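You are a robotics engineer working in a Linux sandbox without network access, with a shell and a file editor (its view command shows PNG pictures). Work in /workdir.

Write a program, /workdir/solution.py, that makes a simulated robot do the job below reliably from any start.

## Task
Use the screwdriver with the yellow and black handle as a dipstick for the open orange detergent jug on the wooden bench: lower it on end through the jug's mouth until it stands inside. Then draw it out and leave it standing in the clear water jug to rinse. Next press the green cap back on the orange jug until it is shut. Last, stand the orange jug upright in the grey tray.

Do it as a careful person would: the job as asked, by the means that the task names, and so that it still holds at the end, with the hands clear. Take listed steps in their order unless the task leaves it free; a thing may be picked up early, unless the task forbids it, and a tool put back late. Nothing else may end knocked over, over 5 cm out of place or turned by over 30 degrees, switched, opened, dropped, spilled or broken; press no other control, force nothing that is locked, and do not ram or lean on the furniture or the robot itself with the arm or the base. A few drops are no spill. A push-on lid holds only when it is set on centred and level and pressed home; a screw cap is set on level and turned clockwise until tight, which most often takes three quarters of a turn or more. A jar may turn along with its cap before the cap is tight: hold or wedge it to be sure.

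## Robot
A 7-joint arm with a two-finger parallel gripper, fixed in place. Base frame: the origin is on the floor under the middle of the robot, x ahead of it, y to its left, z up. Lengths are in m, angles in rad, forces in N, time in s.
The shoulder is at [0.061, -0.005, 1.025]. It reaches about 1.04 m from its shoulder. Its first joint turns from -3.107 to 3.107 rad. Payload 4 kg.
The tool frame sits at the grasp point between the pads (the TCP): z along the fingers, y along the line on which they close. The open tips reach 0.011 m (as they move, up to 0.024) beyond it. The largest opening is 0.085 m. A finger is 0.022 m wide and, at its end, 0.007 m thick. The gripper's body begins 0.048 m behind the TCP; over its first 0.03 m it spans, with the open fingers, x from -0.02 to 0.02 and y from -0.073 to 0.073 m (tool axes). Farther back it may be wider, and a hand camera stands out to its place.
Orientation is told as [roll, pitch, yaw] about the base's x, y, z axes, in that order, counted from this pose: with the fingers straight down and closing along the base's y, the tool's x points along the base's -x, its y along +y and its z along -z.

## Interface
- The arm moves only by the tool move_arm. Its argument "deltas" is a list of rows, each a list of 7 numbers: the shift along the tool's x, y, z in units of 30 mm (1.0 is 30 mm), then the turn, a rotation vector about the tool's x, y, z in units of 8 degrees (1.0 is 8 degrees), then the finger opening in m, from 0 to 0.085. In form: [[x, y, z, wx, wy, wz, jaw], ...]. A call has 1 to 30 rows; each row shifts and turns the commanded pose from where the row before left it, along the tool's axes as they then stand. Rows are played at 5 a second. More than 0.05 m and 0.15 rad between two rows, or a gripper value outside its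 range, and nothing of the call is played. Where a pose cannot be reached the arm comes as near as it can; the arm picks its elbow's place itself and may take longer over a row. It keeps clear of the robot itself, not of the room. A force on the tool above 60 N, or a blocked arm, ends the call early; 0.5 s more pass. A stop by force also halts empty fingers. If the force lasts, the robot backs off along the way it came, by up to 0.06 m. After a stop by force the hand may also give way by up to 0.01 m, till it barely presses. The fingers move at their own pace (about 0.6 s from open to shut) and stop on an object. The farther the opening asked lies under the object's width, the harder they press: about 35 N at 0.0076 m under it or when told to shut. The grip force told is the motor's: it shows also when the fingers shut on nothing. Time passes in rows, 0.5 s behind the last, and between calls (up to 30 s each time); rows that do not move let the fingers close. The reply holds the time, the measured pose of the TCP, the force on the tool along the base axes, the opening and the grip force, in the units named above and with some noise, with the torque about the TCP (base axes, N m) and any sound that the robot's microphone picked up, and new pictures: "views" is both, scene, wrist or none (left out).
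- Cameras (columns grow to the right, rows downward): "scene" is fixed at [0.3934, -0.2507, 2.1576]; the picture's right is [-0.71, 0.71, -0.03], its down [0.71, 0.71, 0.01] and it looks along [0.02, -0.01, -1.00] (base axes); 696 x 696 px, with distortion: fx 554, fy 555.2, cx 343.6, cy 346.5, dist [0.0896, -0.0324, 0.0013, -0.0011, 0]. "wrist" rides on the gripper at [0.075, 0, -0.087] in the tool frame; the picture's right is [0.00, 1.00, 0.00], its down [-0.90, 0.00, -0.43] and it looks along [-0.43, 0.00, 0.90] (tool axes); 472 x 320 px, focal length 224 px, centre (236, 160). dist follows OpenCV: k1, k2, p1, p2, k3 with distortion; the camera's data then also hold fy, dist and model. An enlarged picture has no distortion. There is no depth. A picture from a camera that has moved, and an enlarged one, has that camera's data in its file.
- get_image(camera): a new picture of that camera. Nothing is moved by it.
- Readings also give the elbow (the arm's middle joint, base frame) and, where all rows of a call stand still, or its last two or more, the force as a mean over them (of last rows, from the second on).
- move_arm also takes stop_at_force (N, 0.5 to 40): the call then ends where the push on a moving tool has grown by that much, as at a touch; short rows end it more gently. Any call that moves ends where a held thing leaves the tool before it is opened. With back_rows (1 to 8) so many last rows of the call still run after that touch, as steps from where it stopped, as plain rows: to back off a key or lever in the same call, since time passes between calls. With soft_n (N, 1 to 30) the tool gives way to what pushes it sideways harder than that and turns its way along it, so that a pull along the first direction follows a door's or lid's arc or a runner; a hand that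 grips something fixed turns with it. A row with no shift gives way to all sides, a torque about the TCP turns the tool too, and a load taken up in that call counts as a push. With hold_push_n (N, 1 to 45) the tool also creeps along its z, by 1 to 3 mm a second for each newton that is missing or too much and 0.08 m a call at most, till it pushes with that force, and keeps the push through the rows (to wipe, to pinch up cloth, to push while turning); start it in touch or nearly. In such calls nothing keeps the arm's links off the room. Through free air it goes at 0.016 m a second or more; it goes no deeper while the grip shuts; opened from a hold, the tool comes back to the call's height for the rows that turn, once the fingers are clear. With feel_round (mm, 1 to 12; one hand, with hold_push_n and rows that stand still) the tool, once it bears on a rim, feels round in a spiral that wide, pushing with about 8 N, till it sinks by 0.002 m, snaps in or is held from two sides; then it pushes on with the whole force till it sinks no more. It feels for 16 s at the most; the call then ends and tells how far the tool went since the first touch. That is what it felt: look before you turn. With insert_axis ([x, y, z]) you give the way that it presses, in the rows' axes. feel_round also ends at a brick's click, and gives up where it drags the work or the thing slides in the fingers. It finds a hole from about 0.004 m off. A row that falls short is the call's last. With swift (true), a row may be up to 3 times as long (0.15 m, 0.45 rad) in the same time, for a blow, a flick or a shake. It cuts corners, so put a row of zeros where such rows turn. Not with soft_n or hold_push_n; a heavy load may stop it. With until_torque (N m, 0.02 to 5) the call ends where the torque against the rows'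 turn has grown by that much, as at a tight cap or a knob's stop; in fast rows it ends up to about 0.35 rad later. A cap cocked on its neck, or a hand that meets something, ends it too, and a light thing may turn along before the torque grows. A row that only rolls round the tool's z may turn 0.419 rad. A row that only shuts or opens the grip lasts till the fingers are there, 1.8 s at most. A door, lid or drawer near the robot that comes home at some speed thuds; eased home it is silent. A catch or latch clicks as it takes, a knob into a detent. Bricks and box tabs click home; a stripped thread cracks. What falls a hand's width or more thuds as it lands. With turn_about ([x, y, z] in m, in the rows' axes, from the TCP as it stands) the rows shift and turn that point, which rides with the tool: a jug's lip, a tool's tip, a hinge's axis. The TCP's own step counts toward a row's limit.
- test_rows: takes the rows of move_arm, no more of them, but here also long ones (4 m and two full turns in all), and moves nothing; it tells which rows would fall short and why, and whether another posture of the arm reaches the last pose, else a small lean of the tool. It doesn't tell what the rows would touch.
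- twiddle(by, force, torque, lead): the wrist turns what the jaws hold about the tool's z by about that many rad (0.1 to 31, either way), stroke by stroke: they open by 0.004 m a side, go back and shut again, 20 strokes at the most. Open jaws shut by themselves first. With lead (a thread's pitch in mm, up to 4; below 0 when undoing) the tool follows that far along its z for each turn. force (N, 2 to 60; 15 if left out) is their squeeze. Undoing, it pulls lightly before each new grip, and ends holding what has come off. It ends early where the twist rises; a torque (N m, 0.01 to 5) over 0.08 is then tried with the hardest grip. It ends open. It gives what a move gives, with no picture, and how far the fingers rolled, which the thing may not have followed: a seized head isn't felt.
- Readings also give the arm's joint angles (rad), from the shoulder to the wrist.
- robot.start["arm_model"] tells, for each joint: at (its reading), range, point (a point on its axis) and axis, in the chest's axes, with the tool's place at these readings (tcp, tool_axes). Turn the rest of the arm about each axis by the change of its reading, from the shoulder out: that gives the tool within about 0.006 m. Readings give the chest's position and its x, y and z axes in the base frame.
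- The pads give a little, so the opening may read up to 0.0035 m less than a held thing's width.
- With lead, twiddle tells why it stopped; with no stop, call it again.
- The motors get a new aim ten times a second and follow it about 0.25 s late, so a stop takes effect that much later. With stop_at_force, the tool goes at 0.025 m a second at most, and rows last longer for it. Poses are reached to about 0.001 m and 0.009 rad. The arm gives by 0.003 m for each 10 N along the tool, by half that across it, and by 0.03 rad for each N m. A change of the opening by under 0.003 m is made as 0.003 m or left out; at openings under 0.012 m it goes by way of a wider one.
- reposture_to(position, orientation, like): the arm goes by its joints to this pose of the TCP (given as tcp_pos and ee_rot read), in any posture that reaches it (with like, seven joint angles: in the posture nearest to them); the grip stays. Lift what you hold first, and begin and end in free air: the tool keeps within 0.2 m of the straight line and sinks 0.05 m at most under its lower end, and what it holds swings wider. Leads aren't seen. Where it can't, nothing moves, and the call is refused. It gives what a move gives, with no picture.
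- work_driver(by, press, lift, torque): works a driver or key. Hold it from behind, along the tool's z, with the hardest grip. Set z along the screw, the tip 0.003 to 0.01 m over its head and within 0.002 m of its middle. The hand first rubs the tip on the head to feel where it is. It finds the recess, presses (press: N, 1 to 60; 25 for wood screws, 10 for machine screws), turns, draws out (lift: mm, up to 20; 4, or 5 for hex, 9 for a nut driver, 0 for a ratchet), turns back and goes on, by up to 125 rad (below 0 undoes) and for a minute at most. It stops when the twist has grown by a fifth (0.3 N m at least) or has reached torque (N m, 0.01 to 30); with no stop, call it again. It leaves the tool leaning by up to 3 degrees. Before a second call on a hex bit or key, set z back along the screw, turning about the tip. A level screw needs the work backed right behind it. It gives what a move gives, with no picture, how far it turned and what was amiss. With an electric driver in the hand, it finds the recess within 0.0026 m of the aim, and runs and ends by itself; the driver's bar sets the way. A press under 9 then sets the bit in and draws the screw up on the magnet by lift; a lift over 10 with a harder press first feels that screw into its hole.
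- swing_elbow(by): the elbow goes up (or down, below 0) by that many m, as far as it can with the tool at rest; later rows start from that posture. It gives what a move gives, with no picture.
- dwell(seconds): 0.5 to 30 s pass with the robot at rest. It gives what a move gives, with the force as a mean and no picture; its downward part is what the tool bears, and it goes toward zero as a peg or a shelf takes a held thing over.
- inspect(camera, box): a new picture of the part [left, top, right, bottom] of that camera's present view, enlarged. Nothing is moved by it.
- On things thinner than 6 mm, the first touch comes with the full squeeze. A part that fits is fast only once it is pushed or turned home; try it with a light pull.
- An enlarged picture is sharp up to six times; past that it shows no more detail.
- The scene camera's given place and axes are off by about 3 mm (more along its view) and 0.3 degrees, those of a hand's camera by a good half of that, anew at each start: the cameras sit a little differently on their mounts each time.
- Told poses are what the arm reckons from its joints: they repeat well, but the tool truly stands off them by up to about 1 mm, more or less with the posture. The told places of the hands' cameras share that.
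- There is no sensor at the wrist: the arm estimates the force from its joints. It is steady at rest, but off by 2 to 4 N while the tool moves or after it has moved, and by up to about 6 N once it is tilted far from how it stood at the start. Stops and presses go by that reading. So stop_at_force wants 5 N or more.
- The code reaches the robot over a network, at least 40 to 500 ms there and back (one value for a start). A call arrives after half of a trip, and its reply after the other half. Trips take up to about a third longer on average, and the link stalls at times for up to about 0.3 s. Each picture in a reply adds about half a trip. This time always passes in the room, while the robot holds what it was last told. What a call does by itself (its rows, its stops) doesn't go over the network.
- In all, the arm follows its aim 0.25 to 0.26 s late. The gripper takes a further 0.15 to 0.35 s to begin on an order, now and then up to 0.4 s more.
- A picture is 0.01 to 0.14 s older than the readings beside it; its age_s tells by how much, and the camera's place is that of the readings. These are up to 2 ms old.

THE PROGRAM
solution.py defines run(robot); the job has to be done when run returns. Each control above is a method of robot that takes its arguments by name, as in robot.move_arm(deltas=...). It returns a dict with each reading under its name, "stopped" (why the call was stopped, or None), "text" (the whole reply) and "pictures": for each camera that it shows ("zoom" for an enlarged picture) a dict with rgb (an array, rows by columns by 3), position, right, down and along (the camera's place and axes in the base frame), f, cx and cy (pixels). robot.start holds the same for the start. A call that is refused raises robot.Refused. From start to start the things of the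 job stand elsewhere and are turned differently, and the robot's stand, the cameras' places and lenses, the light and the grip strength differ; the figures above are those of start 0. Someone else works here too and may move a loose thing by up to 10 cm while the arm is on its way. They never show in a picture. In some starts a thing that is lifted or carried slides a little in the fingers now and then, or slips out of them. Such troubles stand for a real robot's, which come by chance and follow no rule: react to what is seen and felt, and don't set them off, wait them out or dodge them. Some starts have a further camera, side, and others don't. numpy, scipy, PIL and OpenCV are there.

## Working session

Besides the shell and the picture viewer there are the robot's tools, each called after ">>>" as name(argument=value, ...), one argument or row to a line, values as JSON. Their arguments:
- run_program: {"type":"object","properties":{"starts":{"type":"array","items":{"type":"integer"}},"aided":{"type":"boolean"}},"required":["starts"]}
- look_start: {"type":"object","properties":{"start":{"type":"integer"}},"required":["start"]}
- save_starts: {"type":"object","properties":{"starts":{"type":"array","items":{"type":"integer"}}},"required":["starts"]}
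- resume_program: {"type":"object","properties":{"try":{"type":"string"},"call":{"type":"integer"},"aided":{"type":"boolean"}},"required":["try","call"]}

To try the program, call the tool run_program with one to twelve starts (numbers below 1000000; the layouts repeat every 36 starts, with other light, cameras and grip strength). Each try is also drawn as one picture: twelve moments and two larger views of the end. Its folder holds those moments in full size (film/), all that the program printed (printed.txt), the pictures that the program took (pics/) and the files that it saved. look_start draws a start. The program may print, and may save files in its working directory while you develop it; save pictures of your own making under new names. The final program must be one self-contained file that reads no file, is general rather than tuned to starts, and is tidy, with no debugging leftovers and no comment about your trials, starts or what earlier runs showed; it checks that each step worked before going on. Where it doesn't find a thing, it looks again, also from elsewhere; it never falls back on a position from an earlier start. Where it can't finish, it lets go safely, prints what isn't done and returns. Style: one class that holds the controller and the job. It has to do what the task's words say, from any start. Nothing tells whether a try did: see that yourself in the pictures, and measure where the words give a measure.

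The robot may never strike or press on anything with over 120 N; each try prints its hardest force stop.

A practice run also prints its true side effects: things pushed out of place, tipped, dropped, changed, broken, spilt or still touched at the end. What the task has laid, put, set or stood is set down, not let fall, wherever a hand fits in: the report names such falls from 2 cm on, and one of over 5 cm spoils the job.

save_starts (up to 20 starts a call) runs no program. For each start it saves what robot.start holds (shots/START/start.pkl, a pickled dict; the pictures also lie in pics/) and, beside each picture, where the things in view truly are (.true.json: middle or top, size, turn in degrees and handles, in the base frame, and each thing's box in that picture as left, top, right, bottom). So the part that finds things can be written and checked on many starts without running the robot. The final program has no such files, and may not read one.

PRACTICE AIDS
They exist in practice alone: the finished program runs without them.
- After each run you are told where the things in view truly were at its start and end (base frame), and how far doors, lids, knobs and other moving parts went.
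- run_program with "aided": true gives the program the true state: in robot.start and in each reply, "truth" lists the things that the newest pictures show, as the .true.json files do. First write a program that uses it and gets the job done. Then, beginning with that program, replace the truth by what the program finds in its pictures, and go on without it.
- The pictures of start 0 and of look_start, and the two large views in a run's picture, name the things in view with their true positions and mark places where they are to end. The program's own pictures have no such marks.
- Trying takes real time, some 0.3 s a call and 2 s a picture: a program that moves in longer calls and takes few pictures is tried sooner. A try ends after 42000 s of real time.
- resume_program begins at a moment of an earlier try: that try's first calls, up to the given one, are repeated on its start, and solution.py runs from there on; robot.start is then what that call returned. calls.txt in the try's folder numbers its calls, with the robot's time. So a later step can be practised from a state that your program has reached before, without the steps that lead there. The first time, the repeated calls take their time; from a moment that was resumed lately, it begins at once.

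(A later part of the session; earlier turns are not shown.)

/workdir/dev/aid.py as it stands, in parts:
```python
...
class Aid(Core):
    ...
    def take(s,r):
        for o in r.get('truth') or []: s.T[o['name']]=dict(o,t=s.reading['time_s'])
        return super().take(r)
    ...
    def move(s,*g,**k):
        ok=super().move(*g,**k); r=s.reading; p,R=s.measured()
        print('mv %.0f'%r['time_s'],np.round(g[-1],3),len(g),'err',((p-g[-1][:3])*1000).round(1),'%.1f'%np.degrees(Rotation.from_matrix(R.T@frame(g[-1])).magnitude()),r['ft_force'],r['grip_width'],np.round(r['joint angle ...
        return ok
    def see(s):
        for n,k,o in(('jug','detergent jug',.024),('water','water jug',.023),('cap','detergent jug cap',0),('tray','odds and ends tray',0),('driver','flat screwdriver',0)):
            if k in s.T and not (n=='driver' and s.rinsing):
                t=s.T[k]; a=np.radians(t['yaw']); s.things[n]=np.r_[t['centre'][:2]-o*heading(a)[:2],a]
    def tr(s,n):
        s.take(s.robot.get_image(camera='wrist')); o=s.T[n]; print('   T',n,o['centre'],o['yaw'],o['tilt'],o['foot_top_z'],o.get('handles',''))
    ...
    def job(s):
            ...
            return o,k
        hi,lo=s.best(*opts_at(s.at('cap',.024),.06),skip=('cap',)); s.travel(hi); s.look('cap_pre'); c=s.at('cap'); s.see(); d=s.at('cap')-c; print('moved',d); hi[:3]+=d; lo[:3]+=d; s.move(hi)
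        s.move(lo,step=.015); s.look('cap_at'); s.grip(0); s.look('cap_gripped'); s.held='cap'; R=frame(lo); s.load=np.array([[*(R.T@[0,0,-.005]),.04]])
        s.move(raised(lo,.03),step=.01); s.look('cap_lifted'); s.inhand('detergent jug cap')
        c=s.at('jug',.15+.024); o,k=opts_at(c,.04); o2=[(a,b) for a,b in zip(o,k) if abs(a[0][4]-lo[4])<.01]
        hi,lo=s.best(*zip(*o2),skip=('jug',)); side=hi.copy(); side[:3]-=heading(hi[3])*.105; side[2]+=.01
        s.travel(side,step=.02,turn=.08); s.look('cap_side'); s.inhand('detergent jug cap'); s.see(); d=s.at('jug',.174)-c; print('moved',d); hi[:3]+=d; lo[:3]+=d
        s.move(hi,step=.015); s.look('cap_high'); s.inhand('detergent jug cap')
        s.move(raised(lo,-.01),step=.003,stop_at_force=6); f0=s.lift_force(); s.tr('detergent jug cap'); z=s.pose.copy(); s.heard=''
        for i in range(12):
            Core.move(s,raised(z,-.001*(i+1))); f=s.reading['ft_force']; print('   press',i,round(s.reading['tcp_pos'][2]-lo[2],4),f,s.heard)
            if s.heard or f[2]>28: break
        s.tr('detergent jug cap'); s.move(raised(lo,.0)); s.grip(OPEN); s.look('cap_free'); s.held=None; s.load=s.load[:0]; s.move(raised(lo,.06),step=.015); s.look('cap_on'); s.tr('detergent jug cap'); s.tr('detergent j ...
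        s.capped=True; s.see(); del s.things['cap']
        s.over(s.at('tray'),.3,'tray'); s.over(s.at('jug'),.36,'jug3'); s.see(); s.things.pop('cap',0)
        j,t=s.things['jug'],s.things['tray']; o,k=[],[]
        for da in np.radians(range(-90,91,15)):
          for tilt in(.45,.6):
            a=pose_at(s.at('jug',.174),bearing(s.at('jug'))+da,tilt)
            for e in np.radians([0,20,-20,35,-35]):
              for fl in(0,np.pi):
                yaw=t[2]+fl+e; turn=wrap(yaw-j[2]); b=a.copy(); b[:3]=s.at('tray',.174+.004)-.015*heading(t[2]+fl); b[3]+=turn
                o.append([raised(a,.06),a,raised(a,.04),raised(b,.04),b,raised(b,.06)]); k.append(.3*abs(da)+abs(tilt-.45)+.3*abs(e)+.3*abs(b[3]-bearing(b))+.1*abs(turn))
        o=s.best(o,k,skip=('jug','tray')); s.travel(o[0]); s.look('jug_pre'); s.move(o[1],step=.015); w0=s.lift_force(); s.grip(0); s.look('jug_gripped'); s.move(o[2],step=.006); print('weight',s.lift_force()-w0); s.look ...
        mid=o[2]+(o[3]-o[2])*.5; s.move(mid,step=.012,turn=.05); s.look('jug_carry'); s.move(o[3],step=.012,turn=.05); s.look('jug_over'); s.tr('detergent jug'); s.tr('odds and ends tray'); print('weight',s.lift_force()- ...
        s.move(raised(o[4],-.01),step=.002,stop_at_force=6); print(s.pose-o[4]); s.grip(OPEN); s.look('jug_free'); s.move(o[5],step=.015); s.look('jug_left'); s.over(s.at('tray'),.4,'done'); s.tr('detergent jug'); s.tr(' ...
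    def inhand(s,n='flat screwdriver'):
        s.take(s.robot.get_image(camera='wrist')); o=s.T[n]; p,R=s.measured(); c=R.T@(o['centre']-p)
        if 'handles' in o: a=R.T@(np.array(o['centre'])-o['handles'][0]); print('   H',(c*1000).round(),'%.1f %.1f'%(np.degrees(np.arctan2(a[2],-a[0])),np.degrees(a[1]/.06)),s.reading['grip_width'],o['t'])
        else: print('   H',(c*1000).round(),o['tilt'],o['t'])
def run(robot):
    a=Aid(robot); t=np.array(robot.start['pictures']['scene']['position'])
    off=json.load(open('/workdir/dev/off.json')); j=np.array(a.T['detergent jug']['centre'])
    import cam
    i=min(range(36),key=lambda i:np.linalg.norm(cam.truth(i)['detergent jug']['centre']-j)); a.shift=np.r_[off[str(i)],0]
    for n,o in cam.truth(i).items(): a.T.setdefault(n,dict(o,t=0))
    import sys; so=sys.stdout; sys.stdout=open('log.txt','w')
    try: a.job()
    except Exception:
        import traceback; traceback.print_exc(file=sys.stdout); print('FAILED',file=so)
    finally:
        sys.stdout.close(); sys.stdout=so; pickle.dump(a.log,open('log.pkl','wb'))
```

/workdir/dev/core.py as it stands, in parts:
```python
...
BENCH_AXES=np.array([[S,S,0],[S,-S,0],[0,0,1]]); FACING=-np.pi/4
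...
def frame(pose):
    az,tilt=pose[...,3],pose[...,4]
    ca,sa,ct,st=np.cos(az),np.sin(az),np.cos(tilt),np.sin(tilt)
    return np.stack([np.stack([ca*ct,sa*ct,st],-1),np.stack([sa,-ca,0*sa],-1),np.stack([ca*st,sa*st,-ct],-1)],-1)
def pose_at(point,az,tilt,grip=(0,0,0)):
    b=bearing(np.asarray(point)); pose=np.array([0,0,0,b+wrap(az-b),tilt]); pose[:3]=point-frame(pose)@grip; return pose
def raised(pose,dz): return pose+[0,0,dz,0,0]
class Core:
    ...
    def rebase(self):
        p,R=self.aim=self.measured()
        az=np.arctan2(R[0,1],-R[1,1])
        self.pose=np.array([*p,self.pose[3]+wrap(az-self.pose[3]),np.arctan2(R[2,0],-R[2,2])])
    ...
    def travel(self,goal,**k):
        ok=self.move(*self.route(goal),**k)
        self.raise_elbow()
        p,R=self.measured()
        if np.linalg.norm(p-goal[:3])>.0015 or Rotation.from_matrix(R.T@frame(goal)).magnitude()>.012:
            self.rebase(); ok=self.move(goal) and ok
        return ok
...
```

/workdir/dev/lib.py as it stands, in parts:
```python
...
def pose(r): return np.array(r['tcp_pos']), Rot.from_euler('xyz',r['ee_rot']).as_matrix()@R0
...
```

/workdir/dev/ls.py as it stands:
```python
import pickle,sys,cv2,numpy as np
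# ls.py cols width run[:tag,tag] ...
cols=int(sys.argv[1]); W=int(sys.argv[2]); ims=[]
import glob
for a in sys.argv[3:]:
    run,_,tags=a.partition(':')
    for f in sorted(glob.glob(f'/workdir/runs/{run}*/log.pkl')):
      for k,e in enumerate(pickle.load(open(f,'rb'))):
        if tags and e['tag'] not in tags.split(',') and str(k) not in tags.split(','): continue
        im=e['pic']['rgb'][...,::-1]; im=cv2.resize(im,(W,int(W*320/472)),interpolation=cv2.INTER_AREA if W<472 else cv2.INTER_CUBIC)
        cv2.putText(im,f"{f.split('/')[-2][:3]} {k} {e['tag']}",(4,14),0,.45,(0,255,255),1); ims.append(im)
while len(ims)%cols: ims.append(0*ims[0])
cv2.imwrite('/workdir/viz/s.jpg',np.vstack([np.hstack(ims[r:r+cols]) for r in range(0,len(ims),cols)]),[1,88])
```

```bash
cd /workdir; for i in 1 2 3 4 5 6; do echo "== $i"; grep -v '^mv\|elbow\|^{' runs/008_start$i/log.txt | cut -c1-130 | sed 's/flat screwdriver/drv/;s/detergent //' | tr '\n' ';' | sed 's/  */ /g' | cut -c1-2600; echo; done
```

```text
== 1
direct 0.05403153893518317;moved [0. 0. 0.]; H [-73. 1. 47.] 23.9 0.3 0.0336 38.7; H [-72. -1. 46.] 24.6 -0.5 0.0336 44.3;moved [0. 0. 0.]; H [-72. -1. 46.] 24.0 0.1 0.0336 49.3; H [-74. -1. 47.] 24.3 -0.3 0.0336 61.8; T drv [0.343, -0.521, 0.991] 87.0 82 [0.883, 1.1] [[0.342, -0.53, 1.051]]; T drv [0.343, -0.522, 0.991] 94.0 81 [0.883, 1.1] [[0.344, -0.532, 1.051]]; H [-73. -0. 48.] 23.6 0.2 0.0331 67.9; H [-71. -1. 49.] 23.4 -0.3 0.0325 73.8; H [-72. -1. 49.] 22.7 -0.8 0.0325 77.9;moved [0. 0. 0.]; H [-72. -2. 48.] 22.6 -0.5 0.0325 86.6; H [-72. -1. 49.] 23.6 -0.3 0.0325 99.2; T drv [0.022, -0.754, 0.988] 56.0 71 [0.882, 1.095] [[0.011, -0.771, 1.045]]; T drv [0.022, -0.754, 0.988] 56.0 71 [0.882, 1.095] [[0.011, -0.771, 1.045]]; T drv [0.022, -0.754, 0.988] 56.0 71 [0.882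, 1.095] [[0.011, -0.771, 1.045]];moved [0. 0. 0.]; H [-3. -1. 6.] 0 125.0; H [-2. -0. 6.] 0 129.4;moved [0. 0. 0.]; H [-3. -0. 6.] 0 132.4; T jug cap [0.343, -0.521, 1.051] 117.0 0 [1.032, 1.071] ; press 0 0.0035 [1.2, -3.5, 1.9] ; press 1 0.0034 [1.2, -3.5, 3.6] ; press 2 0.0034 [1.1, -3.5, 4.8] ; press 3 0.0033 [1.0, -3.2, 6.1] ; press 4 0.0033 [0.8, -2.9, 7.3] ; press 5 0.0032 [0.7, -2.7, 8.5] ; press 6 0.0032 [0.5, -2.5, 9.7] ; press 7 0.0031 [0.3, -2.3, 10.9] ; press 8 0.003 [0.0, -1.8, 12.1] ; press 9 0.0023 [-0.9, -1.1, 12.0] heard: snap; T jug cap [0.342, -0.521, 1.05] 117.0 0 [1.031, 1.069] ; T jug cap [0.342, -0.521, 1.05] 117.0 0 [1.031, 1.069] ; T jug [0.359, -0.505, 0.962] 43.0 0 [0.88, 1.045] ;weight -4.91; T jug [0.359, -0.506, 1.001] 43.0 0 [0.919, 1.084] ; T jug [0.546, -0.165, 1.004] 89.0 0 [0.921, 1.087] ; T odds and ends tray [0.545, -0.173, 0.895] -91.0 0 [0.88, 0.91] ;weight -4.78;[ 1.76178610e-03 -3.02284573e-04 1.20000000e-03 -1.38549201e-03; 3.13332378e-06]; T jug [0.547, -0.165, 0.966] 89.0 0 [0.884, 1.049] ; T jug cap [0.547, -0.188, 1.054] 163.0 0 [1.035, 1.073] ;

== 2
direct 0.0278224049450574;moved [0. 0. 0.]; H [-73. -2. 47.] 24.9 -2.2 0.034 36.9; H [-71. -2. 47.] 24.3 -1.5 0.034 42.3;moved [0. 0. 0.]; H [-72. -2. 47.] 24.8 -1.9 0.034 47.2; H [-72. -2. 48.] 24.1 -1.7 0.034 58.8; T drv [0.529, -0.327, 0.991] 102.0 82 [0.883, 1.1] [[0.531, -0.336, 1.051]]; T drv [0.529, -0.329, 0.991] 102.0 82 [0.883, 1.1] [[0.531, -0.338, 1.051]]; H [-72. -2. 49.] 24.1 -1.7 0.0336 64.6; H [-72. -2. 49.] 23.9 -1.5 0.0336 69.7; H [-72. -2. 49.] 23.4 -0.9 0.0336 75.3;moved [0. 0. 0.]; H [-72. -2. 49.] 23.2 -1.4 0.0336 81.4; H [-71. -2. 49.] 23.4 -1.5 0.0336 93.7; T drv [0.149, -0.669, 0.989] 63.0 71 [0.882, 1.095] [[0.14, -0.687, 1.045]]; T drv [0.149, -0.669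, 0.989] 64.0 71 [0.882, 1.095] [[0.14, -0.687, 1.045]]; T drv [0.149, -0.669, 0.989] 64.0 71 [0.882, 1.095] [[0.14, -0.687, 1.045]];moved [0. 0. 0.]; H [-3. 0. 5.] 0 118.9; H [-3. -0. 5.] 0 122.9;moved [0. 0. 0.]; H [-3. -0. 4.] 0 125.5; T jug cap [0.525, -0.327, 1.051] -177.0 0 [1.032, 1.07] ; press 0 0.0026 [-0.7, 0.8, 1.6] ; press 1 0.0026 [-0.9, 0.9, 3.5] ; press 2 0.0025 [-1.0, 1.1, 4.7] ; press 3 0.0025 [-1.4, 1.4, 5.9] ; press 4 0.0025 [-0.9, 2.1, 7.0] ; press 5 0.0025 [-1.9, 1.7, 8.2] ; press 6 0.0024 [-2.4, 2.1, 9.7] ; press 7 0.0024 [-1.6, 2.9, 10.2] ; press 8 0.0024 [-2.2, 3.3, 11.6] ; press 9 0.0024 [-2.5, 3.5, 12.8] ; press 10 0.0023 [-1.5, 2.5, 13.6] ; press 11 0.0023 [-3.2, 3.9, 15.0] ; T jug cap [0.525, -0.327, 1.051] -177.0 0 [1.032, 1.07] ; T jug cap [0.525, -0.327, 1.051] -177.0 0 [1.032, 1.07] ; T jug [0.508, -0.342, 0.962] -137.0 0 [0.88, 1.045] ;weight -0.13; T jug [0.508, -0.342, 0.962] -137.0 0 [0.88, 1.045] ; T jug [0.508, -0.342, 0.962] -137.0 0 [0.88, 1.045] ; T odds and ends tray [0.757, -0.192, 0.895] -82.0 0 [0.88, 0.91] ;weight -1.3399999999999999;[ 0. 0. -0.01 0. 0. ]; T jug [0.508, -0.342, 0.962] -137.0 0 [0.88, 1.045] ; T jug cap [0.754, -0.177, 0.903] -153.0 0 [0.884, 0.922] ;

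== 3
direct 0.02126746406830628;moved [0. 0. 0.]; H [-72. 0. 47.] 24.7 -0.2 0.0337 35.5; H [-72. 0. 47.] 24.4 0.1 0.0333 40.6;moved [0. 0. 0.]; H [-72. 1. 47.] 24.3 0.5 0.0333 47.6; H [-72. 0. 47.] 24.2 0.2 0.0333 60.3; T drv [0.351, -0.555, 0.991] 149.0 82 [0.883, 1.1] [[0.359, -0.56, 1.051]]; T drv [0.353, -0.556, 0.991] 149.0 80 [0.883, 1.1] [[0.362, -0.561, 1.051]]; H [-70. 0. 49.] 22.9 -0.1 0.0333 68.1; H [-71. 1. 49.] 23.4 0.8 0.0333 74.0; H [-70. -2. 49.] 22.5 -1.6 0.0323 78.7;moved [0. 0. 0.]; H [-70. -1. 52.] 23.7 -0.5 0.032 88.7; H [-71. -0. 52.] 23.5 -0.2 0.032 101.6; T drv [0.097, -0.709, 0.989] 62.0 71 [0.882, 1.096] [[0.088, -0.727, 1.046]]; T drv [0.097, -0.709, 0.989] 62.0 71 [0.882, 1.096] [[0.088, -0.727, 1.046]]; T drv [0.097, -0.709, 0.989] 62.0 71 [0.882, 1.096] [[0.088, -0.727, 1.046]];moved [0. 0. 0.]; H [-4. -1. 5.] 0 135.4; H [-4. 0. 4.] 1 142.4;moved [0. 0. 0.]; H [-4. -0. 4.] 0 145.8; T jug cap [0.35, -0.554, 1.063] 42.0 5 [1.041, 1.086] ; press 0 0.014 [-0.3, 0.7, -0.6] ; press 1 0.014 [-0.4, 0.6, -0.5] ; press 2 0.0128 [-0.1, 0.5, -0.7] ; press 3 0.0116 [-0.5, 1.3, -0.9] ; press 4 0.0105 [-0.1, 1.5, -0.6] ; press 5 0.0095 [0.0, 1.7, -1.2] ; press 6 0.0083 [0.3, 1.8, -0.7] ; press 7 0.0073 [0.8, 1.6, 0.3] ; press 8 0.0062 [1.1, 1.6, 0.2] ; press 9 0.0058 [1.0, 1.1, 1.3] ; press 10 0.0057 [1.1, 0.9, 2.8] ; press 11 0.0056 [1.1, 0.5, 4.3] ; T jug cap [0.35, -0.554, 1.054] 42.0 5 [1.031, 1.076] ; T jug cap [0.351, -0.556, 1.051] 43.0 0 [1.032, 1.07] ; T jug [0.37, -0.57, 0.962] -36.0 0 [0.88, 1.045] ;weight -3.1900000000000004; T jug [0.37, -0.57, 0.962] -36.0 0 [0.88, 1.045] ; T jug [0.37, -0.57, 0.962] -36.0 0 [0.88, 1.045] ; T odds and ends tray [0.654, -0.175, 0.895] 49.0 0 [0.88, 0.91] ;weight -2.08;[ 0. 0. -0.01 0. 0. ]; T jug [0.37, -0.57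, 0.962] -36.0 0 [0.88, 1.045] ; T jug cap [0.646, -0.176, 0.903] 135.0 0 [0.884, 0.922] ;

== 4
direct -0.05067551626843374;spots 21; T drv [0.18, -0.63, 0.895] -166.0 0 [0.88, 0.911] [[0.239, -0.615, 0.895]];direct 0.04009008161822822;moved [0. 0. 0.]; H [-71. -1. 47.] 24.8 -1.5 0.0336 56.8; H [-69. -0. 47.] 24.9 -0.8 0.0336 61.6;moved [0. 0. 0.]; H [-71. -1. 46.] 23.9 -1.5 0.0336 67.2; H [-72. -1. 46.] 24.5 -0.9 0.0336 79.5; T drv [0.315, -0.454, 0.991] 144.0 82 [0.883, 1.1] [[0.322, -0.459, 1.051]]; T drv [0.316, -0.454, 0.991] 146.0 82 [0.883, 1.1] [[0.323, -0.459, 1.051]]; H [-71. -1. 46.] 24.3 -1.7 0.0333 86.1; H [-71. 0. 46.] 24.7 -0.7 0.0333 91.5; H [-70. -0. 46.] 25.3 -0.7 0.0333 97.3;moved [0. 0. 0.]; H [-69. -1. 47.] 24.7 -1.2 0.0333 105.0; H [-69. -1. 47.] 24.8 -1.0 0.0329 117.9; T drv [0.058, -0.786, 0.989] 59.0 72 [0.882, 1.096] [[0.048, -0.802, 1.046]]; T drv [0.058, -0.786, 0.989] 59.0 72 [0.882, 1.096] [[0.048, -0.803, 1.046]]; T drv [0.058, -0.786, 0.989] 59.0 72 [0.882, 1.096] [[0.048, -0.803, 1.046]];moved [0. 0. 0.]; H [-1. 0. 6.] 0 144.0; H [-0. -0. 5.] 0 148.1;moved [0. 0. 0.]; H [-2. 0. 6.] 0 151.1; T jug cap [0.315, -0.454, 1.051] 115.0 0 [1.032, 1.07] ; press 0 0.0028 [-1.8, 0.3, -0.2] ; press 1 0.0027 [-2.0, 0.5, 1.7] ; press 2 0.0027 [-2.1, 0.7, 3.2] ; press 3 0.0027 [-2.2, 0.8, 4.5] ; press 4 0.0027 [-1.3, 0.3, 5.5] ; press 5 0.0026 [-2.9, 0.2, 7.1] ; press 6 0.0026 [-1.8, 1.0, 8.4] ; press 7 0.0025 [-3.4, 2.2, 10.0] ; press 8 0.0025 [-2.6, 0.5, 10.7] ; press 9 0.0024 [-4.1, 3.3, 13.0] ; press 10 0.0024 [-3.2, 1.2, 13.5] ; press 11 0.0024 [-3.3, 1.5, 13.5] ; T jug cap [0.315, -0.454, 1.051] 115.0 0 [1.032, 1.07] ; T jug cap [0.315, -0.454, 1.051] 115.0 0 [1.032, 1.07] ; T jug [0.3, -0.437, 0.962] 130.0 0 [0.88, 1.045] ;weight -0.030000000000000027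; T jug [0.3, -0.437, 0.962] 130.0 0 [0.88, 1.045] ; T jug [0.3, -0.437, 0.962] 130.0 0 [0.88, 1.045] ; T odds and ends tray [0.638, -0.297, 0.895] 140.0 0 [0.88, 0.91] ;weight -0.30000000000000004;[ 0. 0. -0.01 0. 0. ]; T jug [0.3, -0.437, 0.962] 130.0 0 [0.88, 1.045] ; T jug cap [0.65, -0.304, 0.903] 123.0 0 [0.884, 0.922] ;

== 5
direct -0.07206511392981241;spots 16; T drv [0.281, -0.596, 0.895] -90.0 0 [0.88, 0.911] [[0.281, -0.536, 0.895]];direct 0.032008335366179114;moved [0. 0. 0.]; H [-72. 0. 46.] 23.9 -0.0 0.0337 59.1; H [-72. 0. 46.] 23.9 -0.1 0.0337 65.1;moved [0. 0. 0.]; H [-73. -0. 47.] 24.1 0.4 0.0337 71.2; H [-72. -1. 47.] 24.7 -0.4 0.0337 82.8; T drv [0.411, -0.423, 0.991] 160.0 82 [0.883, 1.1] [[0.419, -0.426, 1.051]]; T drv [0.413, -0.422, 0.991] 160.0 81 [0.883, 1.099] [[0.422, -0.426, 1.051]]; H [-71. -1. 49.] 23.7 -0.5 0.0332 89.2; H [-72. -0. 48.] 23.3 -0.2 0.0332 94.3; H [-72. -0. 48.] 22.8 -0.2 0.0332 99.0;moved [0. 0. 0.]; H [-71. -0. 48.] 23.1 -0.2 0.0332 105.7; H [-71. -0. 48.] 23.5 0.1 0.0332 117.9; T drv [0.106, -0.734, 0.989] 65.0 71 [0.882, 1.095] [[0.098, -0.752, 1.045]]; T drv [0.106, -0.734, 0.989] 65.0 71 [0.882, 1.095] [[0.098, -0.752, 1.045]]; T drv [0.106, -0.734, 0.989] 65.0 71 [0.882, 1.095] [[0.098, -0.752, 1.045]];moved [0. 0. 0.]; H [-2. 0. 5.] 0 144.4; H [-3. -1. 5.] 0 148.5;moved [0. 0. 0.]; H [-3. -0. 5.] 0 151.2; T jug cap [0.41, -0.423, 1.051] 165.0 0 [1.032, 1.07] ; press 0 0.0027 [-2.0, 0.5, 0.9] ; press 1 0.0026 [-2.2, 0.5, 3.0] ; press 2 0.0026 [-2.3, 0.8, 4.2] ; press 3 0.0026 [-2.5, 1.0, 5.5] ; press 4 0.0025 [-2.7, 1.1, 6.8] ; press 5 0.0025 [-1.8, 1.1, 7.9] ; press 6 0.0025 [-3.1, 1.4, 9.3] ; press 7 0.0025 [-2.1, 0.1, 10.6] ; press 8 0.0025 [-3.6, 2.0, 12.0] ; press 9 0.0024 [-2.3, 0.3, 12.9] ; press 10 0.0024 [-2.4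, 0.4, 12.9] ; press 11 0.0024 [-2.7, 0.6, 15.4] ; T jug cap [0.411, -0.424, 1.051] 165.0 0 [1.032, 1.07] ; T jug cap [0.411, -0.423, 1.051] 165.0 0 [1.032, 1.07] ; T jug [0.424, -0.442, 0.962] -55.0 0 [0.88, 1.045] ;weight -1.3; T jug [0.424, -0.442, 0.962] -55.0 0 [0.88, 1.045] ; T jug [0.424, -0.442, 0.962] -55.0 0 [0.88, 1.045] ; T odds and ends tray [0.774, -0.158, 0.895] -32.0 0 [0.88, 0.91] ;weight -2.71;[ 0. 0. -0.01 0. 0. ]; T jug [0.424, -0.442, 0.962] -55.0 0 [0.88, 1.045] ; T jug cap [0.764, -0.151, 0.903] -163.0 0 [0.884, 0.922] ;

== 6
direct -0.16157220769685693;spots 12; T drv [0.41, -0.582, 0.895] -135.0 0 [0.88, 0.911] [[0.453, -0.539, 0.895]];direct 0.04501273548862607;moved [0. 0. 0.]; H [-72. 0. 46.] 24.7 -0.0 0.0332 61.0; H [-71. 1. 45.] 23.9 0.6 0.0332 67.3;moved [0. 0. 0.]; H [-71. 1. 47.] 24.2 -0.1 0.0332 73.7; H [-71. 2. 47.] 25.1 0.7 0.0332 85.5; T drv [0.342, -0.431, 0.991] 95.0 82 [0.883, 1.1] [[0.343, -0.439, 1.051]]; T drv [0.342, -0.431, 0.991] 95.0 82 [0.883, 1.1] [[0.343, -0.439, 1.051]]; H [-71. 2. 47.] 25.1 0.7 0.0332 92.2; H [-71. 2. 46.] 24.1 0.9 0.0332 97.3; H [-71. 2. 45.] 23.7 0.4 0.0332 102.0;moved [0. 0. 0.]; H [-71. 1. 45.] 23.9 0.3 0.0332 107.4; H [-72. 2. 45.] 23.2 0.8 0.0332 120.1; T drv [0.146, -0.71, 0.989] 128.0 71 [0.882, 1.095] [[0.159, -0.726, 1.046]]; T drv [0.149, -0.71, 0.988] 130.0 70 [0.881, 1.095] [[0.163, -0.727, 1.045]]; T drv [0.149, -0.71, 0.988] 130.0 70 [0.881, 1.095] [[0.163, -0.727, 1.045]];moved [0. 0. 0.]; H [-1. -0. 6.] 0 146.0; H [-3. 0. 5.] 0 151.4;moved [0. 0. 0.]; H [-2. 0. 6.] 0 154.2; T jug cap [0.341, -0.43, 1.064] -152.0 0 [1.045, 1.083] ; press 0 0.0162 [0.5, -0.5, 1.6] ; press 1 0.0161 [0.3, -0.4, 3.2] ; press 2 0.0161 [0.1, -0.1, 4.5] ; press 3 0.016 [-1.1, -0.1, 6.1] ; press 4 0.0159 [-0.5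, 0.2, 7.6] ; press 5 0.0159 [-0.6, 0.4, 8.9] ; press 6 0.0158 [-0.8, 0.7, 10.2] ; press 7 0.0157 [-0.8, 1.2, 11.4] ; press 8 0.0157 [-0.7, 1.0, 11.4] ; press 9 0.0154 [-1.2, 1.1, 12.4] ; press 10 0.0153 [-1.5, 1.3, 14.2] ; press 11 0.0152 [-1.1, 0.3, 15.1] ; T jug cap [0.342, -0.431, 1.063] -152.0 1 [1.043, 1.083] ; T jug cap [0.343, -0.429, 1.051] -154.0 0 [1.032, 1.07] ; T jug [0.361, -0.414, 0.962] 39.0 0 [0.88, 1.045] ;weight 0.040000000000000036; T jug [0.36, -0.415, 0.962] 39.0 0 [0.88, 1.045] ; T jug [0.36, -0.415, 0.962] 39.0 0 [0.88, 1.045] ; T odds and ends tray [0.627, -0.279, 0.895] -4.0 0 [0.88, 0.91] ;weight -0.27999999999999997;[ 0. 0. -0.01 0. 0. ]; T jug [0.36, -0.415, 0.962] 39.0 0 [0.88, 1.045] ; T jug cap [0.612, -0.277, 0.903] -166.0 0 [0.884, 0.922] ;
```

```bash
cd /workdir; python dev/ls.py 7 270 008:cap_pre,cap_gripped,cap_side,cap_high,cap_free,cap_on,done
```

```text
(no output)
```

View /workdir/viz/s.jpg

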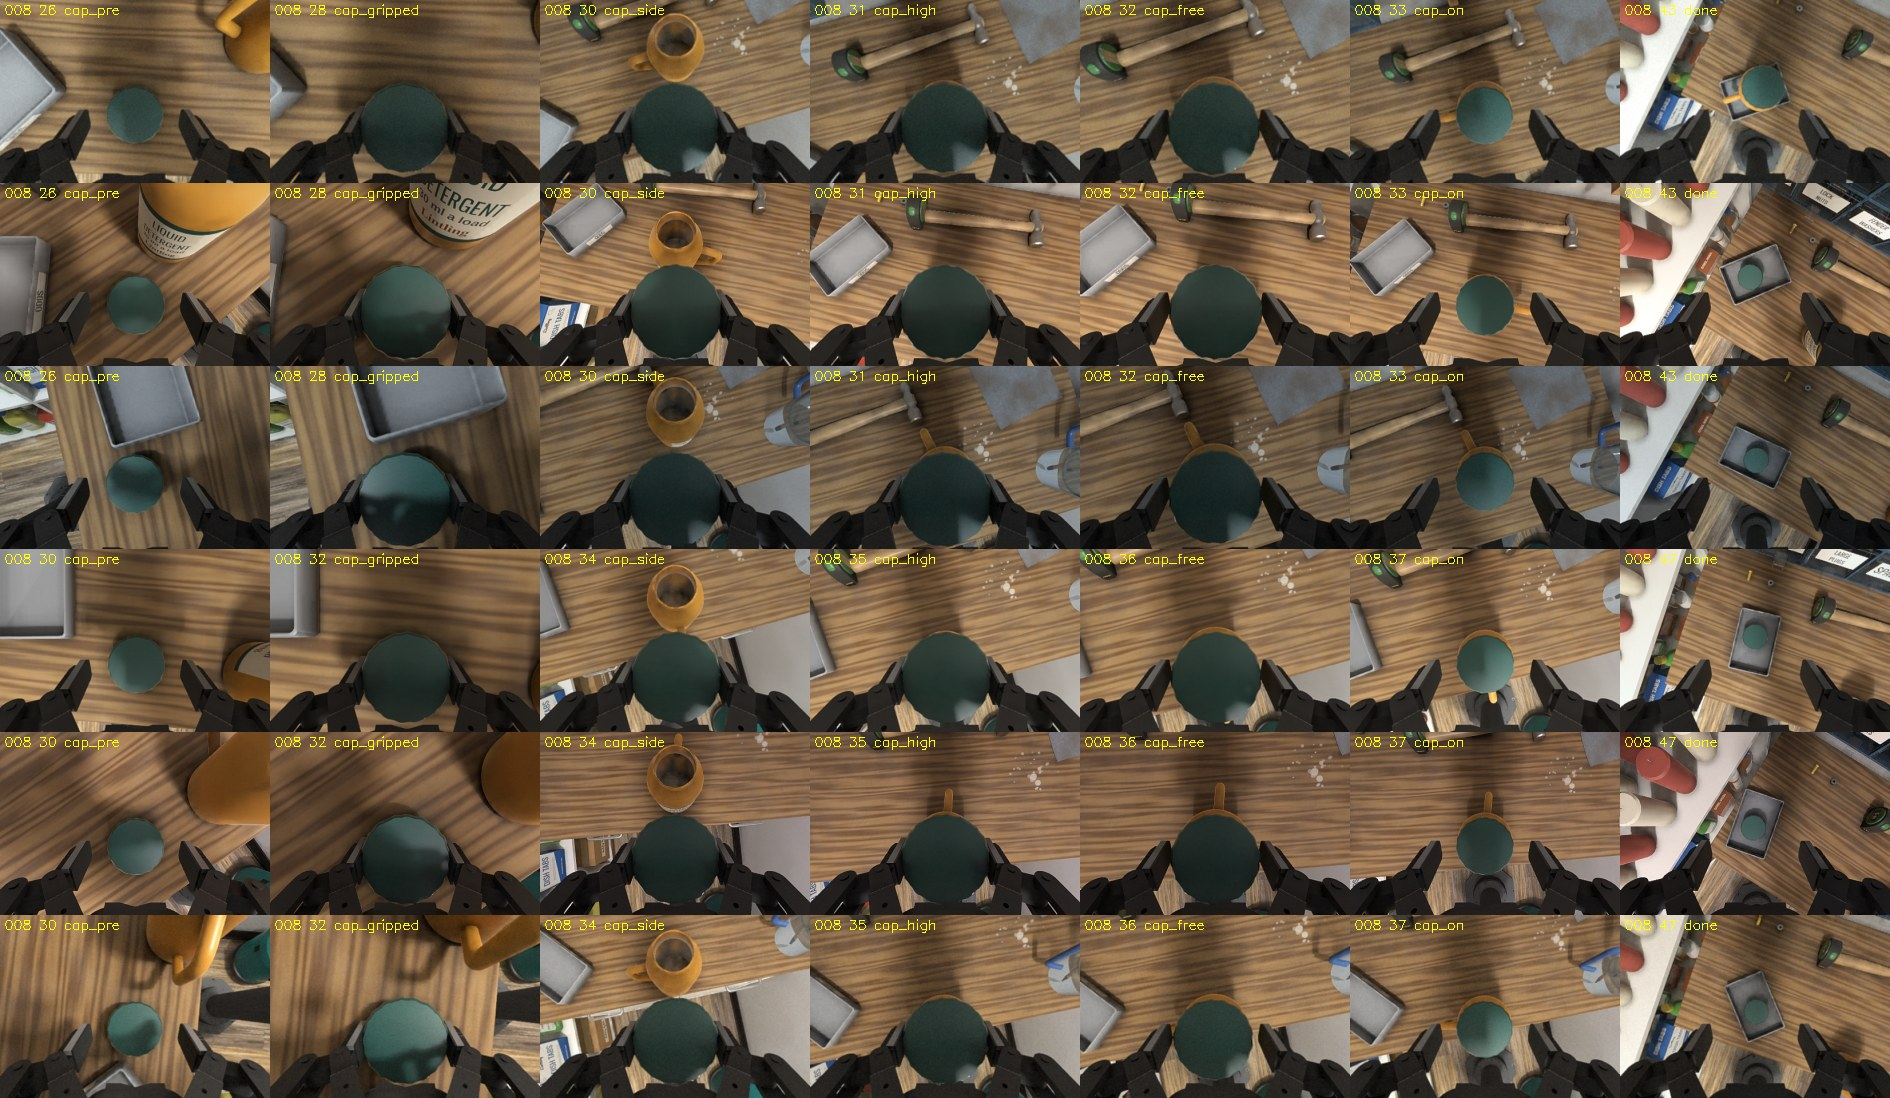

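```bash
cd /workdir; python - <<'E'
s=open('dev/aid.py').read()
a=s.index("        s.move(raised(lo,-.01),step=.003,stop_at_force=6); f0"); b=s.index("        s.tr('detergent jug cap'); s.move(raised(lo,.0))")
new='''        e=[(0,0),(.003,0),(0,.003),(-.003,0),(0,-.004),(.002,.002)][s.n%6]; lo[:2]+=e; hi[:2]+=e; s.move(hi)
        s.move(raised(lo,-.005),step=.003,stop_at_force=6); s.tr('detergent jug cap'); s.tr('detergent jug'); print('   touch',e,round(s.reading['tcp_pos'][2]-lo[2],4))
        r=s.take(s.robot.move_arm(deltas=[[0]*7]*5,views='none',hold_push_n=25,feel_round=5,insert_axis=(frame(lo).T@-UP).tolist())); print('   FEEL',[l for l in r['text'].splitlines() if not l.startswith(('chest','joint','elbow','tcp','ee_','moment'))],((r['tcp_pos']-lo[:3])*1000).round(1)); s.rebase(); lo[:2]=s.pose[:2]; s.inhand('detergent jug cap'); s.tr('detergent jug')
'''
s=s[:a]+new+s[b:]
s=s.replace("a.shift=np.r_[off[str(i)],0]","a.shift=np.r_[off[str(i)],0]; a.n=i")
s=s.replace("s.tr('detergent jug'); s.tr('detergent jug cap')\n    def inhand","s.tr('detergent jug'); s.tr('detergent jug cap'); s.travel(pose_at(BENCH_AXES.T@[-.1,.42,1.3],FACING,.2,CAM))\n    def inhand")
open('dev/aid.py','w').write(s)
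E
```

```text
(no output)
```

>>> run_program(
  starts=[7,8,9,10,11,12,13,14],
  aided=true,
)

```text
start 7: the program ran to its end; ended at 215 s after 158 calls; force stops 0; side effects: none; picture: runs/009_start7/film.png
truly, at the start (base frame, m): flat screwdriver middle [0.24, -0.595, 0.895], turned -135.0 degrees; detergent jug middle [0.424, -0.484, 0.962], turned 110.0 degrees; water jug middle [0.132, -0.751, 0.955], turned 143.0 degrees; odds and ends tray middle [0.708, -0.357, 0.895], turned -53.0 degrees
truly, at the end (base frame, m): flat screwdriver middle [0.163, -0.784, 0.989], turned 128.0 degrees; detergent jug middle [0.423, -0.485, 0.962], turned 109.0 degrees; water jug middle [0.132, -0.751, 0.955], turned 143.0 degrees; odds and ends tray middle [0.708, -0.357, 0.895], turned -52.0 degrees
truly, parts that move: sandpaper drawer slides from 0 (shut) to 320 (open) mm: 0 at the start, 0 to 0 on the way, 0 at the end; end caps drawer slides from 0 (shut) to 105 (open) mm: 0 at the start, 0 to 0 on the way, 0 at the end; brass screws drawer slides from 0 (shut) to 105 (open) mm: 0 at the start, 0 to 0 on the way, 0 at the end; hose washers drawer slides from 0 (shut) to 105 (open) mm: 0 at the start, 0 to 0 on the way, 0 at the end; spacers drawer slides from 0 (shut) to 105 (open) mm: -0 at the start, -0 to -0 on the way, -0 at the end; eye screws drawer slides from 0 (shut) to 105 (open) mm: 0 at the start, 0 to 0 on the way, 0 at the end; wall plugs drawer slides from 0 (shut) to 105 (open) mm: -0 at the start, -0 to -0 on the way, -0 at the end; flat washers drawer slides from 0 (shut) to 105 (open) mm: 0 at the start, 0 to 0 on the way, 0 at the end

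start 8: the program ran to its end; ended at 238 s after 162 calls; force stops 0; side effects: none; picture: runs/009_start8/film.png
truly, at the start (base frame, m): flat screwdriver middle [0.281, -0.496, 0.895], turned 169.0 degrees; detergent jug middle [0.442, -0.363, 0.962], turned 124.0 degrees; water jug middle [0.138, -0.656, 0.955], turned -125.0 degrees; odds and ends tray middle [0.781, -0.209, 0.895], turned -12.0 degrees; detergent jug cap middle [0.475, -0.235, 0.899], turned 135.0 degrees
truly, at the end (base frame, m): flat screwdriver middle [0.142, -0.661, 0.989], turned 69.0 degrees; detergent jug middle [0.776, -0.2, 0.966], turned 147.0 degrees; water jug middle [0.138, -0.656, 0.955], turned -125.0 degrees; odds and ends tray middle [0.781, -0.209, 0.895], turned -12.0 degrees
truly, parts that move: machine bolts drawer slides from 0 (shut) to 105 (open) mm: 0 at the start, 0 to 0 on the way, 0 at the end; wire nuts drawer slides from 0 (shut) to 105 (open) mm: 0 at the start, 0 to 0 on the way, 0 at the end; hex nuts drawer slides from 0 (shut) to 105 (open) mm: 0 at the start, 0 to 0 on the way, 0 at the end; tap seals drawer slides from 0 (shut) to 105 (open) mm: 0 at the start, 0 to 0 on the way, 0 at the end; long screws drawer slides from 0 (shut) to 105 (open) mm: 0 at the start, 0 to 0 on the way, 0 at the end; felt pads drawer slides from 0 (shut) to 105 (open) mm: -0 at the start, -0 to -0 on the way, -0 at the end; wall plugs drawer slides from 0 (shut) to 105 (open) mm: -0 at the start, -0 to -0 on the way, -0 at the end; hose washers drawer slides from 0 (shut) to 105 (open) mm: 0 at the start, 0 to 0 on the way, 0 at the end

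start 9: the program ran to its end; ended at 217 s after 146 calls; force stops 0; side effects: none; picture: runs/009_start9/film.png
truly, at the start (base frame, m): flat screwdriver middle [0.257, -0.42, 0.895], turned -19.0 degrees; detergent jug middle [0.394, -0.273, 0.962], turned 97.0 degrees; water jug middle [0.071, -0.59, 0.955], turned 107.0 degrees; odds and ends tray middle [0.762, -0.172, 0.895], turned -146.0 degrees
truly, at the end (base frame, m): flat screwdriver middle [0.067, -0.632, 0.989], turned 64.0 degrees; detergent jug middle [0.76, -0.157, 0.966], turned 69.0 degrees; water jug middle [0.071, -0.59, 0.955], turned 108.0 degrees; odds and ends tray middle [0.762, -0.172, 0.895], turned -146.0 degrees
truly, parts that move: sandpaper drawer slides from 0 (shut) to 320 (open) mm: 0 at the start, 0 to 0 on the way, 0 at the end; driver drawer slides from 0 (shut) to 320 (open) mm: 0 at the start, 0 to 0 on the way, 0 at the end; wall plugs drawer slides from 0 (shut) to 105 (open) mm: -0 at the start, -0 to -0 on the way, -0 at the end; hose washers drawer slides from 0 (shut) to 105 (open) mm: 0 at the start, 0 to 0 on the way, 0 at the end; flat washers drawer slides from 0 (shut) to 105 (open) mm: 0 at the start, 0 to 0 on the way, 0 at the end; shelf pins drawer slides from 0 (shut) to 105 (open) mm: 0 at the start, 0 to 0 on the way, 0 at the end; brass screws drawer slides from 0 (shut) to 105 (open) mm: 0 at the start, 0 to 0 on the way, 0 at the end; eye screws drawer slides from 0 (shut) to 105 (open) mm: 0 at the start, 0 to 0 on the way, 0 at the end

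start 10: the program ran to its end; ended at 194 s after 159 calls; force stops 0; side effects: none; picture: runs/009_start10/film.png
truly, at the start (base frame, m): flat screwdriver middle [0.185, -0.578, 0.895], turned -135.0 degrees; detergent jug middle [0.375, -0.466, 0.962], turned -28.0 degrees; water jug middle [0.064, -0.74, 0.955], turned 135.0 degrees; odds and ends tray middle [0.712, -0.292, 0.895], turned 76.0 degrees
truly, at the end (base frame, m): flat screwdriver middle [0.068, -0.775, 0.988], turned 64.0 degrees; detergent jug middle [0.375, -0.468, 0.962], turned -31.0 degrees; water jug middle [0.064, -0.74, 0.955], turned 135.0 degrees; odds and ends tray middle [0.712, -0.292, 0.895], turned 76.0 degrees
truly, parts that move: machine bolts drawer slides from 0 (shut) to 105 (open) mm: 0 at the start, 0 to 0 on the way, 0 at the end; wire nuts drawer slides from 0 (shut) to 105 (open) mm: 0 at the start, 0 to 0 on the way, 0 at the end; hex nuts drawer slides from 0 (shut) to 105 (open) mm: 0 at the start, 0 to 0 on the way, 0 at the end; tap seals drawer slides from 0 (shut) to 105 (open) mm: 0 at the start, 0 to 0 on the way, 0 at the end; wall plugs drawer slides from 0 (shut) to 105 (open) mm: -0 at the start, -0 to -0 on the way, -0 at the end; hose washers drawer slides from 0 (shut) to 105 (open) mm: 0 at the start, 0 to 0 on the way, 0 at the end; sandpaper drawer slides from 0 (shut) to 320 (open) mm: 0 at the start, 0 to 0 on the way, 0 at the end; end caps drawer slides from 0 (shut) to 105 (open) mm: 0 at the start, 0 to 0 on the way, 0 at the end

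start 11: the program ran to its end; ended at 200 s after 157 calls; force stops 0; side effects: none; picture: runs/009_start11/film.png
truly, at the start (base frame, m): flat screwdriver middle [0.182, -0.511, 0.895], turned -135.0 degrees; detergent jug middle [0.363, -0.488, 0.962], turned 28.0 degrees; water jug middle [0.035, -0.662, 0.955], turned 38.0 degrees; odds and ends tray middle [0.631, -0.286, 0.895], turned 53.0 degrees
truly, at the end (base frame, m): flat screwdriver middle [0.006, -0.696, 0.989], turned 56.0 degrees; detergent jug middle [0.637, -0.279, 0.966], turned 53.0 degrees; water jug middle [0.035, -0.662, 0.955], turned 38.0 degrees; odds and ends tray middle [0.631, -0.286, 0.895], turned 53.0 degrees
truly, parts that move: sandpaper drawer slides from 0 (shut) to 320 (open) mm: 0 at the start, 0 to 0 on the way, 0 at the end; driver drawer slides from 0 (shut) to 320 (open) mm: 0 at the start, 0 to 0 on the way, 0 at the end; wall plugs drawer slides from 0 (shut) to 105 (open) mm: -0 at the start, -0 to -0 on the way, -0 at the end; hose washers drawer slides from 0 (shut) to 105 (open) mm: 0 at the start, 0 to 0 on the way, 0 at the end; brass screws drawer slides from 0 (shut) to 105 (open) mm: 0 at the start, 0 to 0 on the way, 0 at the end; end caps drawer slides from 0 (shut) to 105 (open) mm: 0 at the start, 0 to 0 on the way, 0 at the end; eye screws drawer slides from 0 (shut) to 105 (open) mm: 0 at the start, 0 to 0 on the way, 0 at the end; spacers drawer slides from 0 (shut) to 105 (open) mm: -0 at the start, -0 to -0 on the way, -0 at the end

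start 12: the program ran to its end; ended at 31 s after 18 calls; force stops 0; side effects: none; picture: runs/009_start12/film.png
truly, at the start (base frame, m): flat screwdriver middle [0.325, -0.51, 0.895], turned -135.0 degrees; detergent jug middle [0.463, -0.351, 0.962], turned -114.0 degrees; water jug middle [0.396, -0.597, 0.955], turned 134.0 degrees; odds and ends tray middle [0.674, -0.141, 0.895], turned 65.0 degrees
truly, at the end (base frame, m): flat screwdriver middle [0.325, -0.51, 0.895], turned -135.0 degrees; detergent jug middle [0.463, -0.351, 0.962], turned -114.0 degrees; water jug middle [0.396, -0.597, 0.955], turned 134.0 degrees; odds and ends tray middle [0.674, -0.141, 0.895], turned 65.0 degrees; sandpaper drawer middle [0.302, -0.656, 0.75], slid to 0.0 (shut 0.0, open 0.32); hammer middle [0.65, -0.581, 0.896], turned -132.0 degrees; end cap middle [0.666, -0.587, 1.079], turned -141.0 degrees; detergent jug cap middle [0.579, -0.269, 0.899], turned 135.0 degrees; wood glue bottle middle [0.608, -0.723, 1.151], turned -137.0 degrees; dry lube can middle [0.548, -0.776, 1.156], turned -144.0 degrees; end caps drawer middle [0.687, -0.604, 1.084], slid to 0.0 (shut 0.0, open 0.105); hose washer middle [0.669, -0.584, 1.211], turned -139.0 degrees; wall filler tub middle [0.488, -0.844, 1.111], turned -136.0 degrees; brass screws drawer middle [0.687, -0.604, 1.154], slid to 0.0 (shut 0.0, open 0.105); spacer middle [0.724, -0.529, 1.075], turned -127.0 degrees; gray shop rag middle [0.333, -0.873, 0.881], its own corners [[0.31, -0.747, 0.883], [0.209, -0.892, 0.881], [0.354, -0.994, 0.881], [0.455, -0.849, 0.881]], 100% lying open
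truly, parts that move: brass screws drawer slides from 0 (shut) to 105 (open) mm: 0 at the start, 0 to 0 on the way, 0 at the end; end caps drawer slides from 0 (shut) to 105 (open) mm: 0 at the start, 0 to 0 on the way, 0 at the end; hose washers drawer slides from 0 (shut) to 105 (open) mm: 0 at the start, 0 to 0 on the way, 0 at the end; spacers drawer slides from 0 (shut) to 105 (open) mm: -0 at the start, -0 to -0 on the way, -0 at the end; eye screws drawer slides from 0 (shut) to 105 (open) mm: 0 at the start, 0 to 0 on the way, 0 at the end; sandpaper drawer slides from 0 (shut) to 320 (open) mm: 0 at the start, 0 to 0 on the way, 0 at the end
FAILED

start 13: the program ran to its end; ended at 185 s after 159 calls; force stops 0; side effects: none; picture: runs/009_start13/film.png
truly, at the start (base frame, m): flat screwdriver middle [0.276, -0.513, 0.895], turned 92.0 degrees; detergent jug middle [0.452, -0.386, 0.962], turned 139.0 degrees; water jug middle [0.074, -0.691, 0.955], turned -93.0 degrees; odds and ends tray middle [0.706, -0.211, 0.895], turned -134.0 degrees
truly, at the end (base frame, m): flat screwdriver middle [0.089, -0.688, 0.989], turned 120.0 degrees; detergent jug middle [0.452, -0.386, 0.962], turned 139.0 degrees; water jug middle [0.074, -0.691, 0.955], turned -93.0 degrees; odds and ends tray middle [0.706, -0.211, 0.895], turned -134.0 degrees
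truly, parts that move: sandpaper drawer slides from 0 (shut) to 320 (open) mm: 0 at the start, 0 to 0 on the way, 0 at the end; driver drawer slides from 0 (shut) to 320 (open) mm: 0 at the start, 0 to 0 on the way, 0 at the end; wall plugs drawer slides from 0 (shut) to 105 (open) mm: -0 at the start, -0 to -0 on the way, -0 at the end; hose washers drawer slides from 0 (shut) to 105 (open) mm: 0 at the start, 0 to 0 on the way, 0 at the end; flat washers drawer slides from 0 (shut) to 105 (open) mm: 0 at the start, 0 to 0 on the way, 0 at the end; shelf pins drawer slides from 0 (shut) to 105 (open) mm: 0 at the start, 0 to 0 on the way, 0 at the end; brass screws drawer slides from 0 (shut) to 105 (open) mm: 0 at the start, 0 to 0 on the way, 0 at the end; end caps drawer slides from 0 (shut) to 105 (open) mm: 0 at the start, 0 to 0 on the way, 0 at the end

start 14: the program ran to its end; ended at 207 s after 162 calls; force stops 0; side effects: none; picture: runs/009_start14/film.png
truly, at the start (base frame, m): flat screwdriver middle [0.272, -0.37, 0.895], turned 52.0 degrees; detergent jug middle [0.454, -0.264, 0.962], turned 133.0 degrees; water jug middle [0.291, -0.576, 0.955], turned -58.0 degrees; odds and ends tray middle [0.628, -0.078, 0.895], turned -46.0 degrees; hose washer middle [0.598, -0.513, 1.211], turned -139.0 degrees; wall plug middle [0.596, -0.515, 1.284], turned -127.0 degrees; brass screw middle [0.597, -0.515, 1.144], turned -128.0 degrees; flat washer middle [0.651, -0.461, 1.28], turned -144.0 degrees; detergent jug cap middle [0.537, -0.17, 0.899], turned 135.0 degrees; eye screw middle [0.654, -0.457, 1.141], turned -144.0 degrees; hose washers drawer middle [0.616, -0.533, 1.224], slid to 0.0 (shut 0.0, open 0.105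); end cap middle [0.595, -0.516, 1.079], turned -141.0 degrees; wall plugs drawer middle [0.616, -0.533, 1.294], slid to -0.0 (shut 0.0, open 0.105); brass screws drawer middle [0.616, -0.533, 1.154], slid to 0.0 (shut 0.0, open 0.105)
truly, at the end (base frame, m): flat screwdriver middle [0.276, -0.581, 0.989], turned 80.0 degrees; detergent jug middle [0.622, -0.073, 0.966], turned 134.0 degrees; water jug middle [0.291, -0.576, 0.955], turned -58.0 degrees; odds and ends tray middle [0.628, -0.078, 0.895], turned -46.0 degrees
truly, parts that move: hose washers drawer slides from 0 (shut) to 105 (open) mm: 0 at the start, 0 to 0 on the way, 0 at the end; wall plugs drawer slides from 0 (shut) to 105 (open) mm: -0 at the start, -0 to -0 on the way, -0 at the end; brass screws drawer slides from 0 (shut) to 105 (open) mm: 0 at the start, 0 to 0 on the way, 0 at the end; wire nuts drawer slides from 0 (shut) to 105 (open) mm: 0 at the start, 0 to 0 on the way, 0 at the end; hex nuts drawer slides from 0 (shut) to 105 (open) mm: 0 at the start, 0 to 0 on the way, 0 at the end; tap seals drawer slides from 0 (shut) to 105 (open) mm: 0 at the start, 0 to 0 on the way, 0 at the end; cable clips drawer slides from 0 (shut) to 105 (open) mm: -0 at the start, -0 to -0 on the way, -0 at the end; bumpers drawer slides from 0 (shut) to 105 (open) mm: -0 at the start, -0 to -0 on the way, -0 at the end
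```

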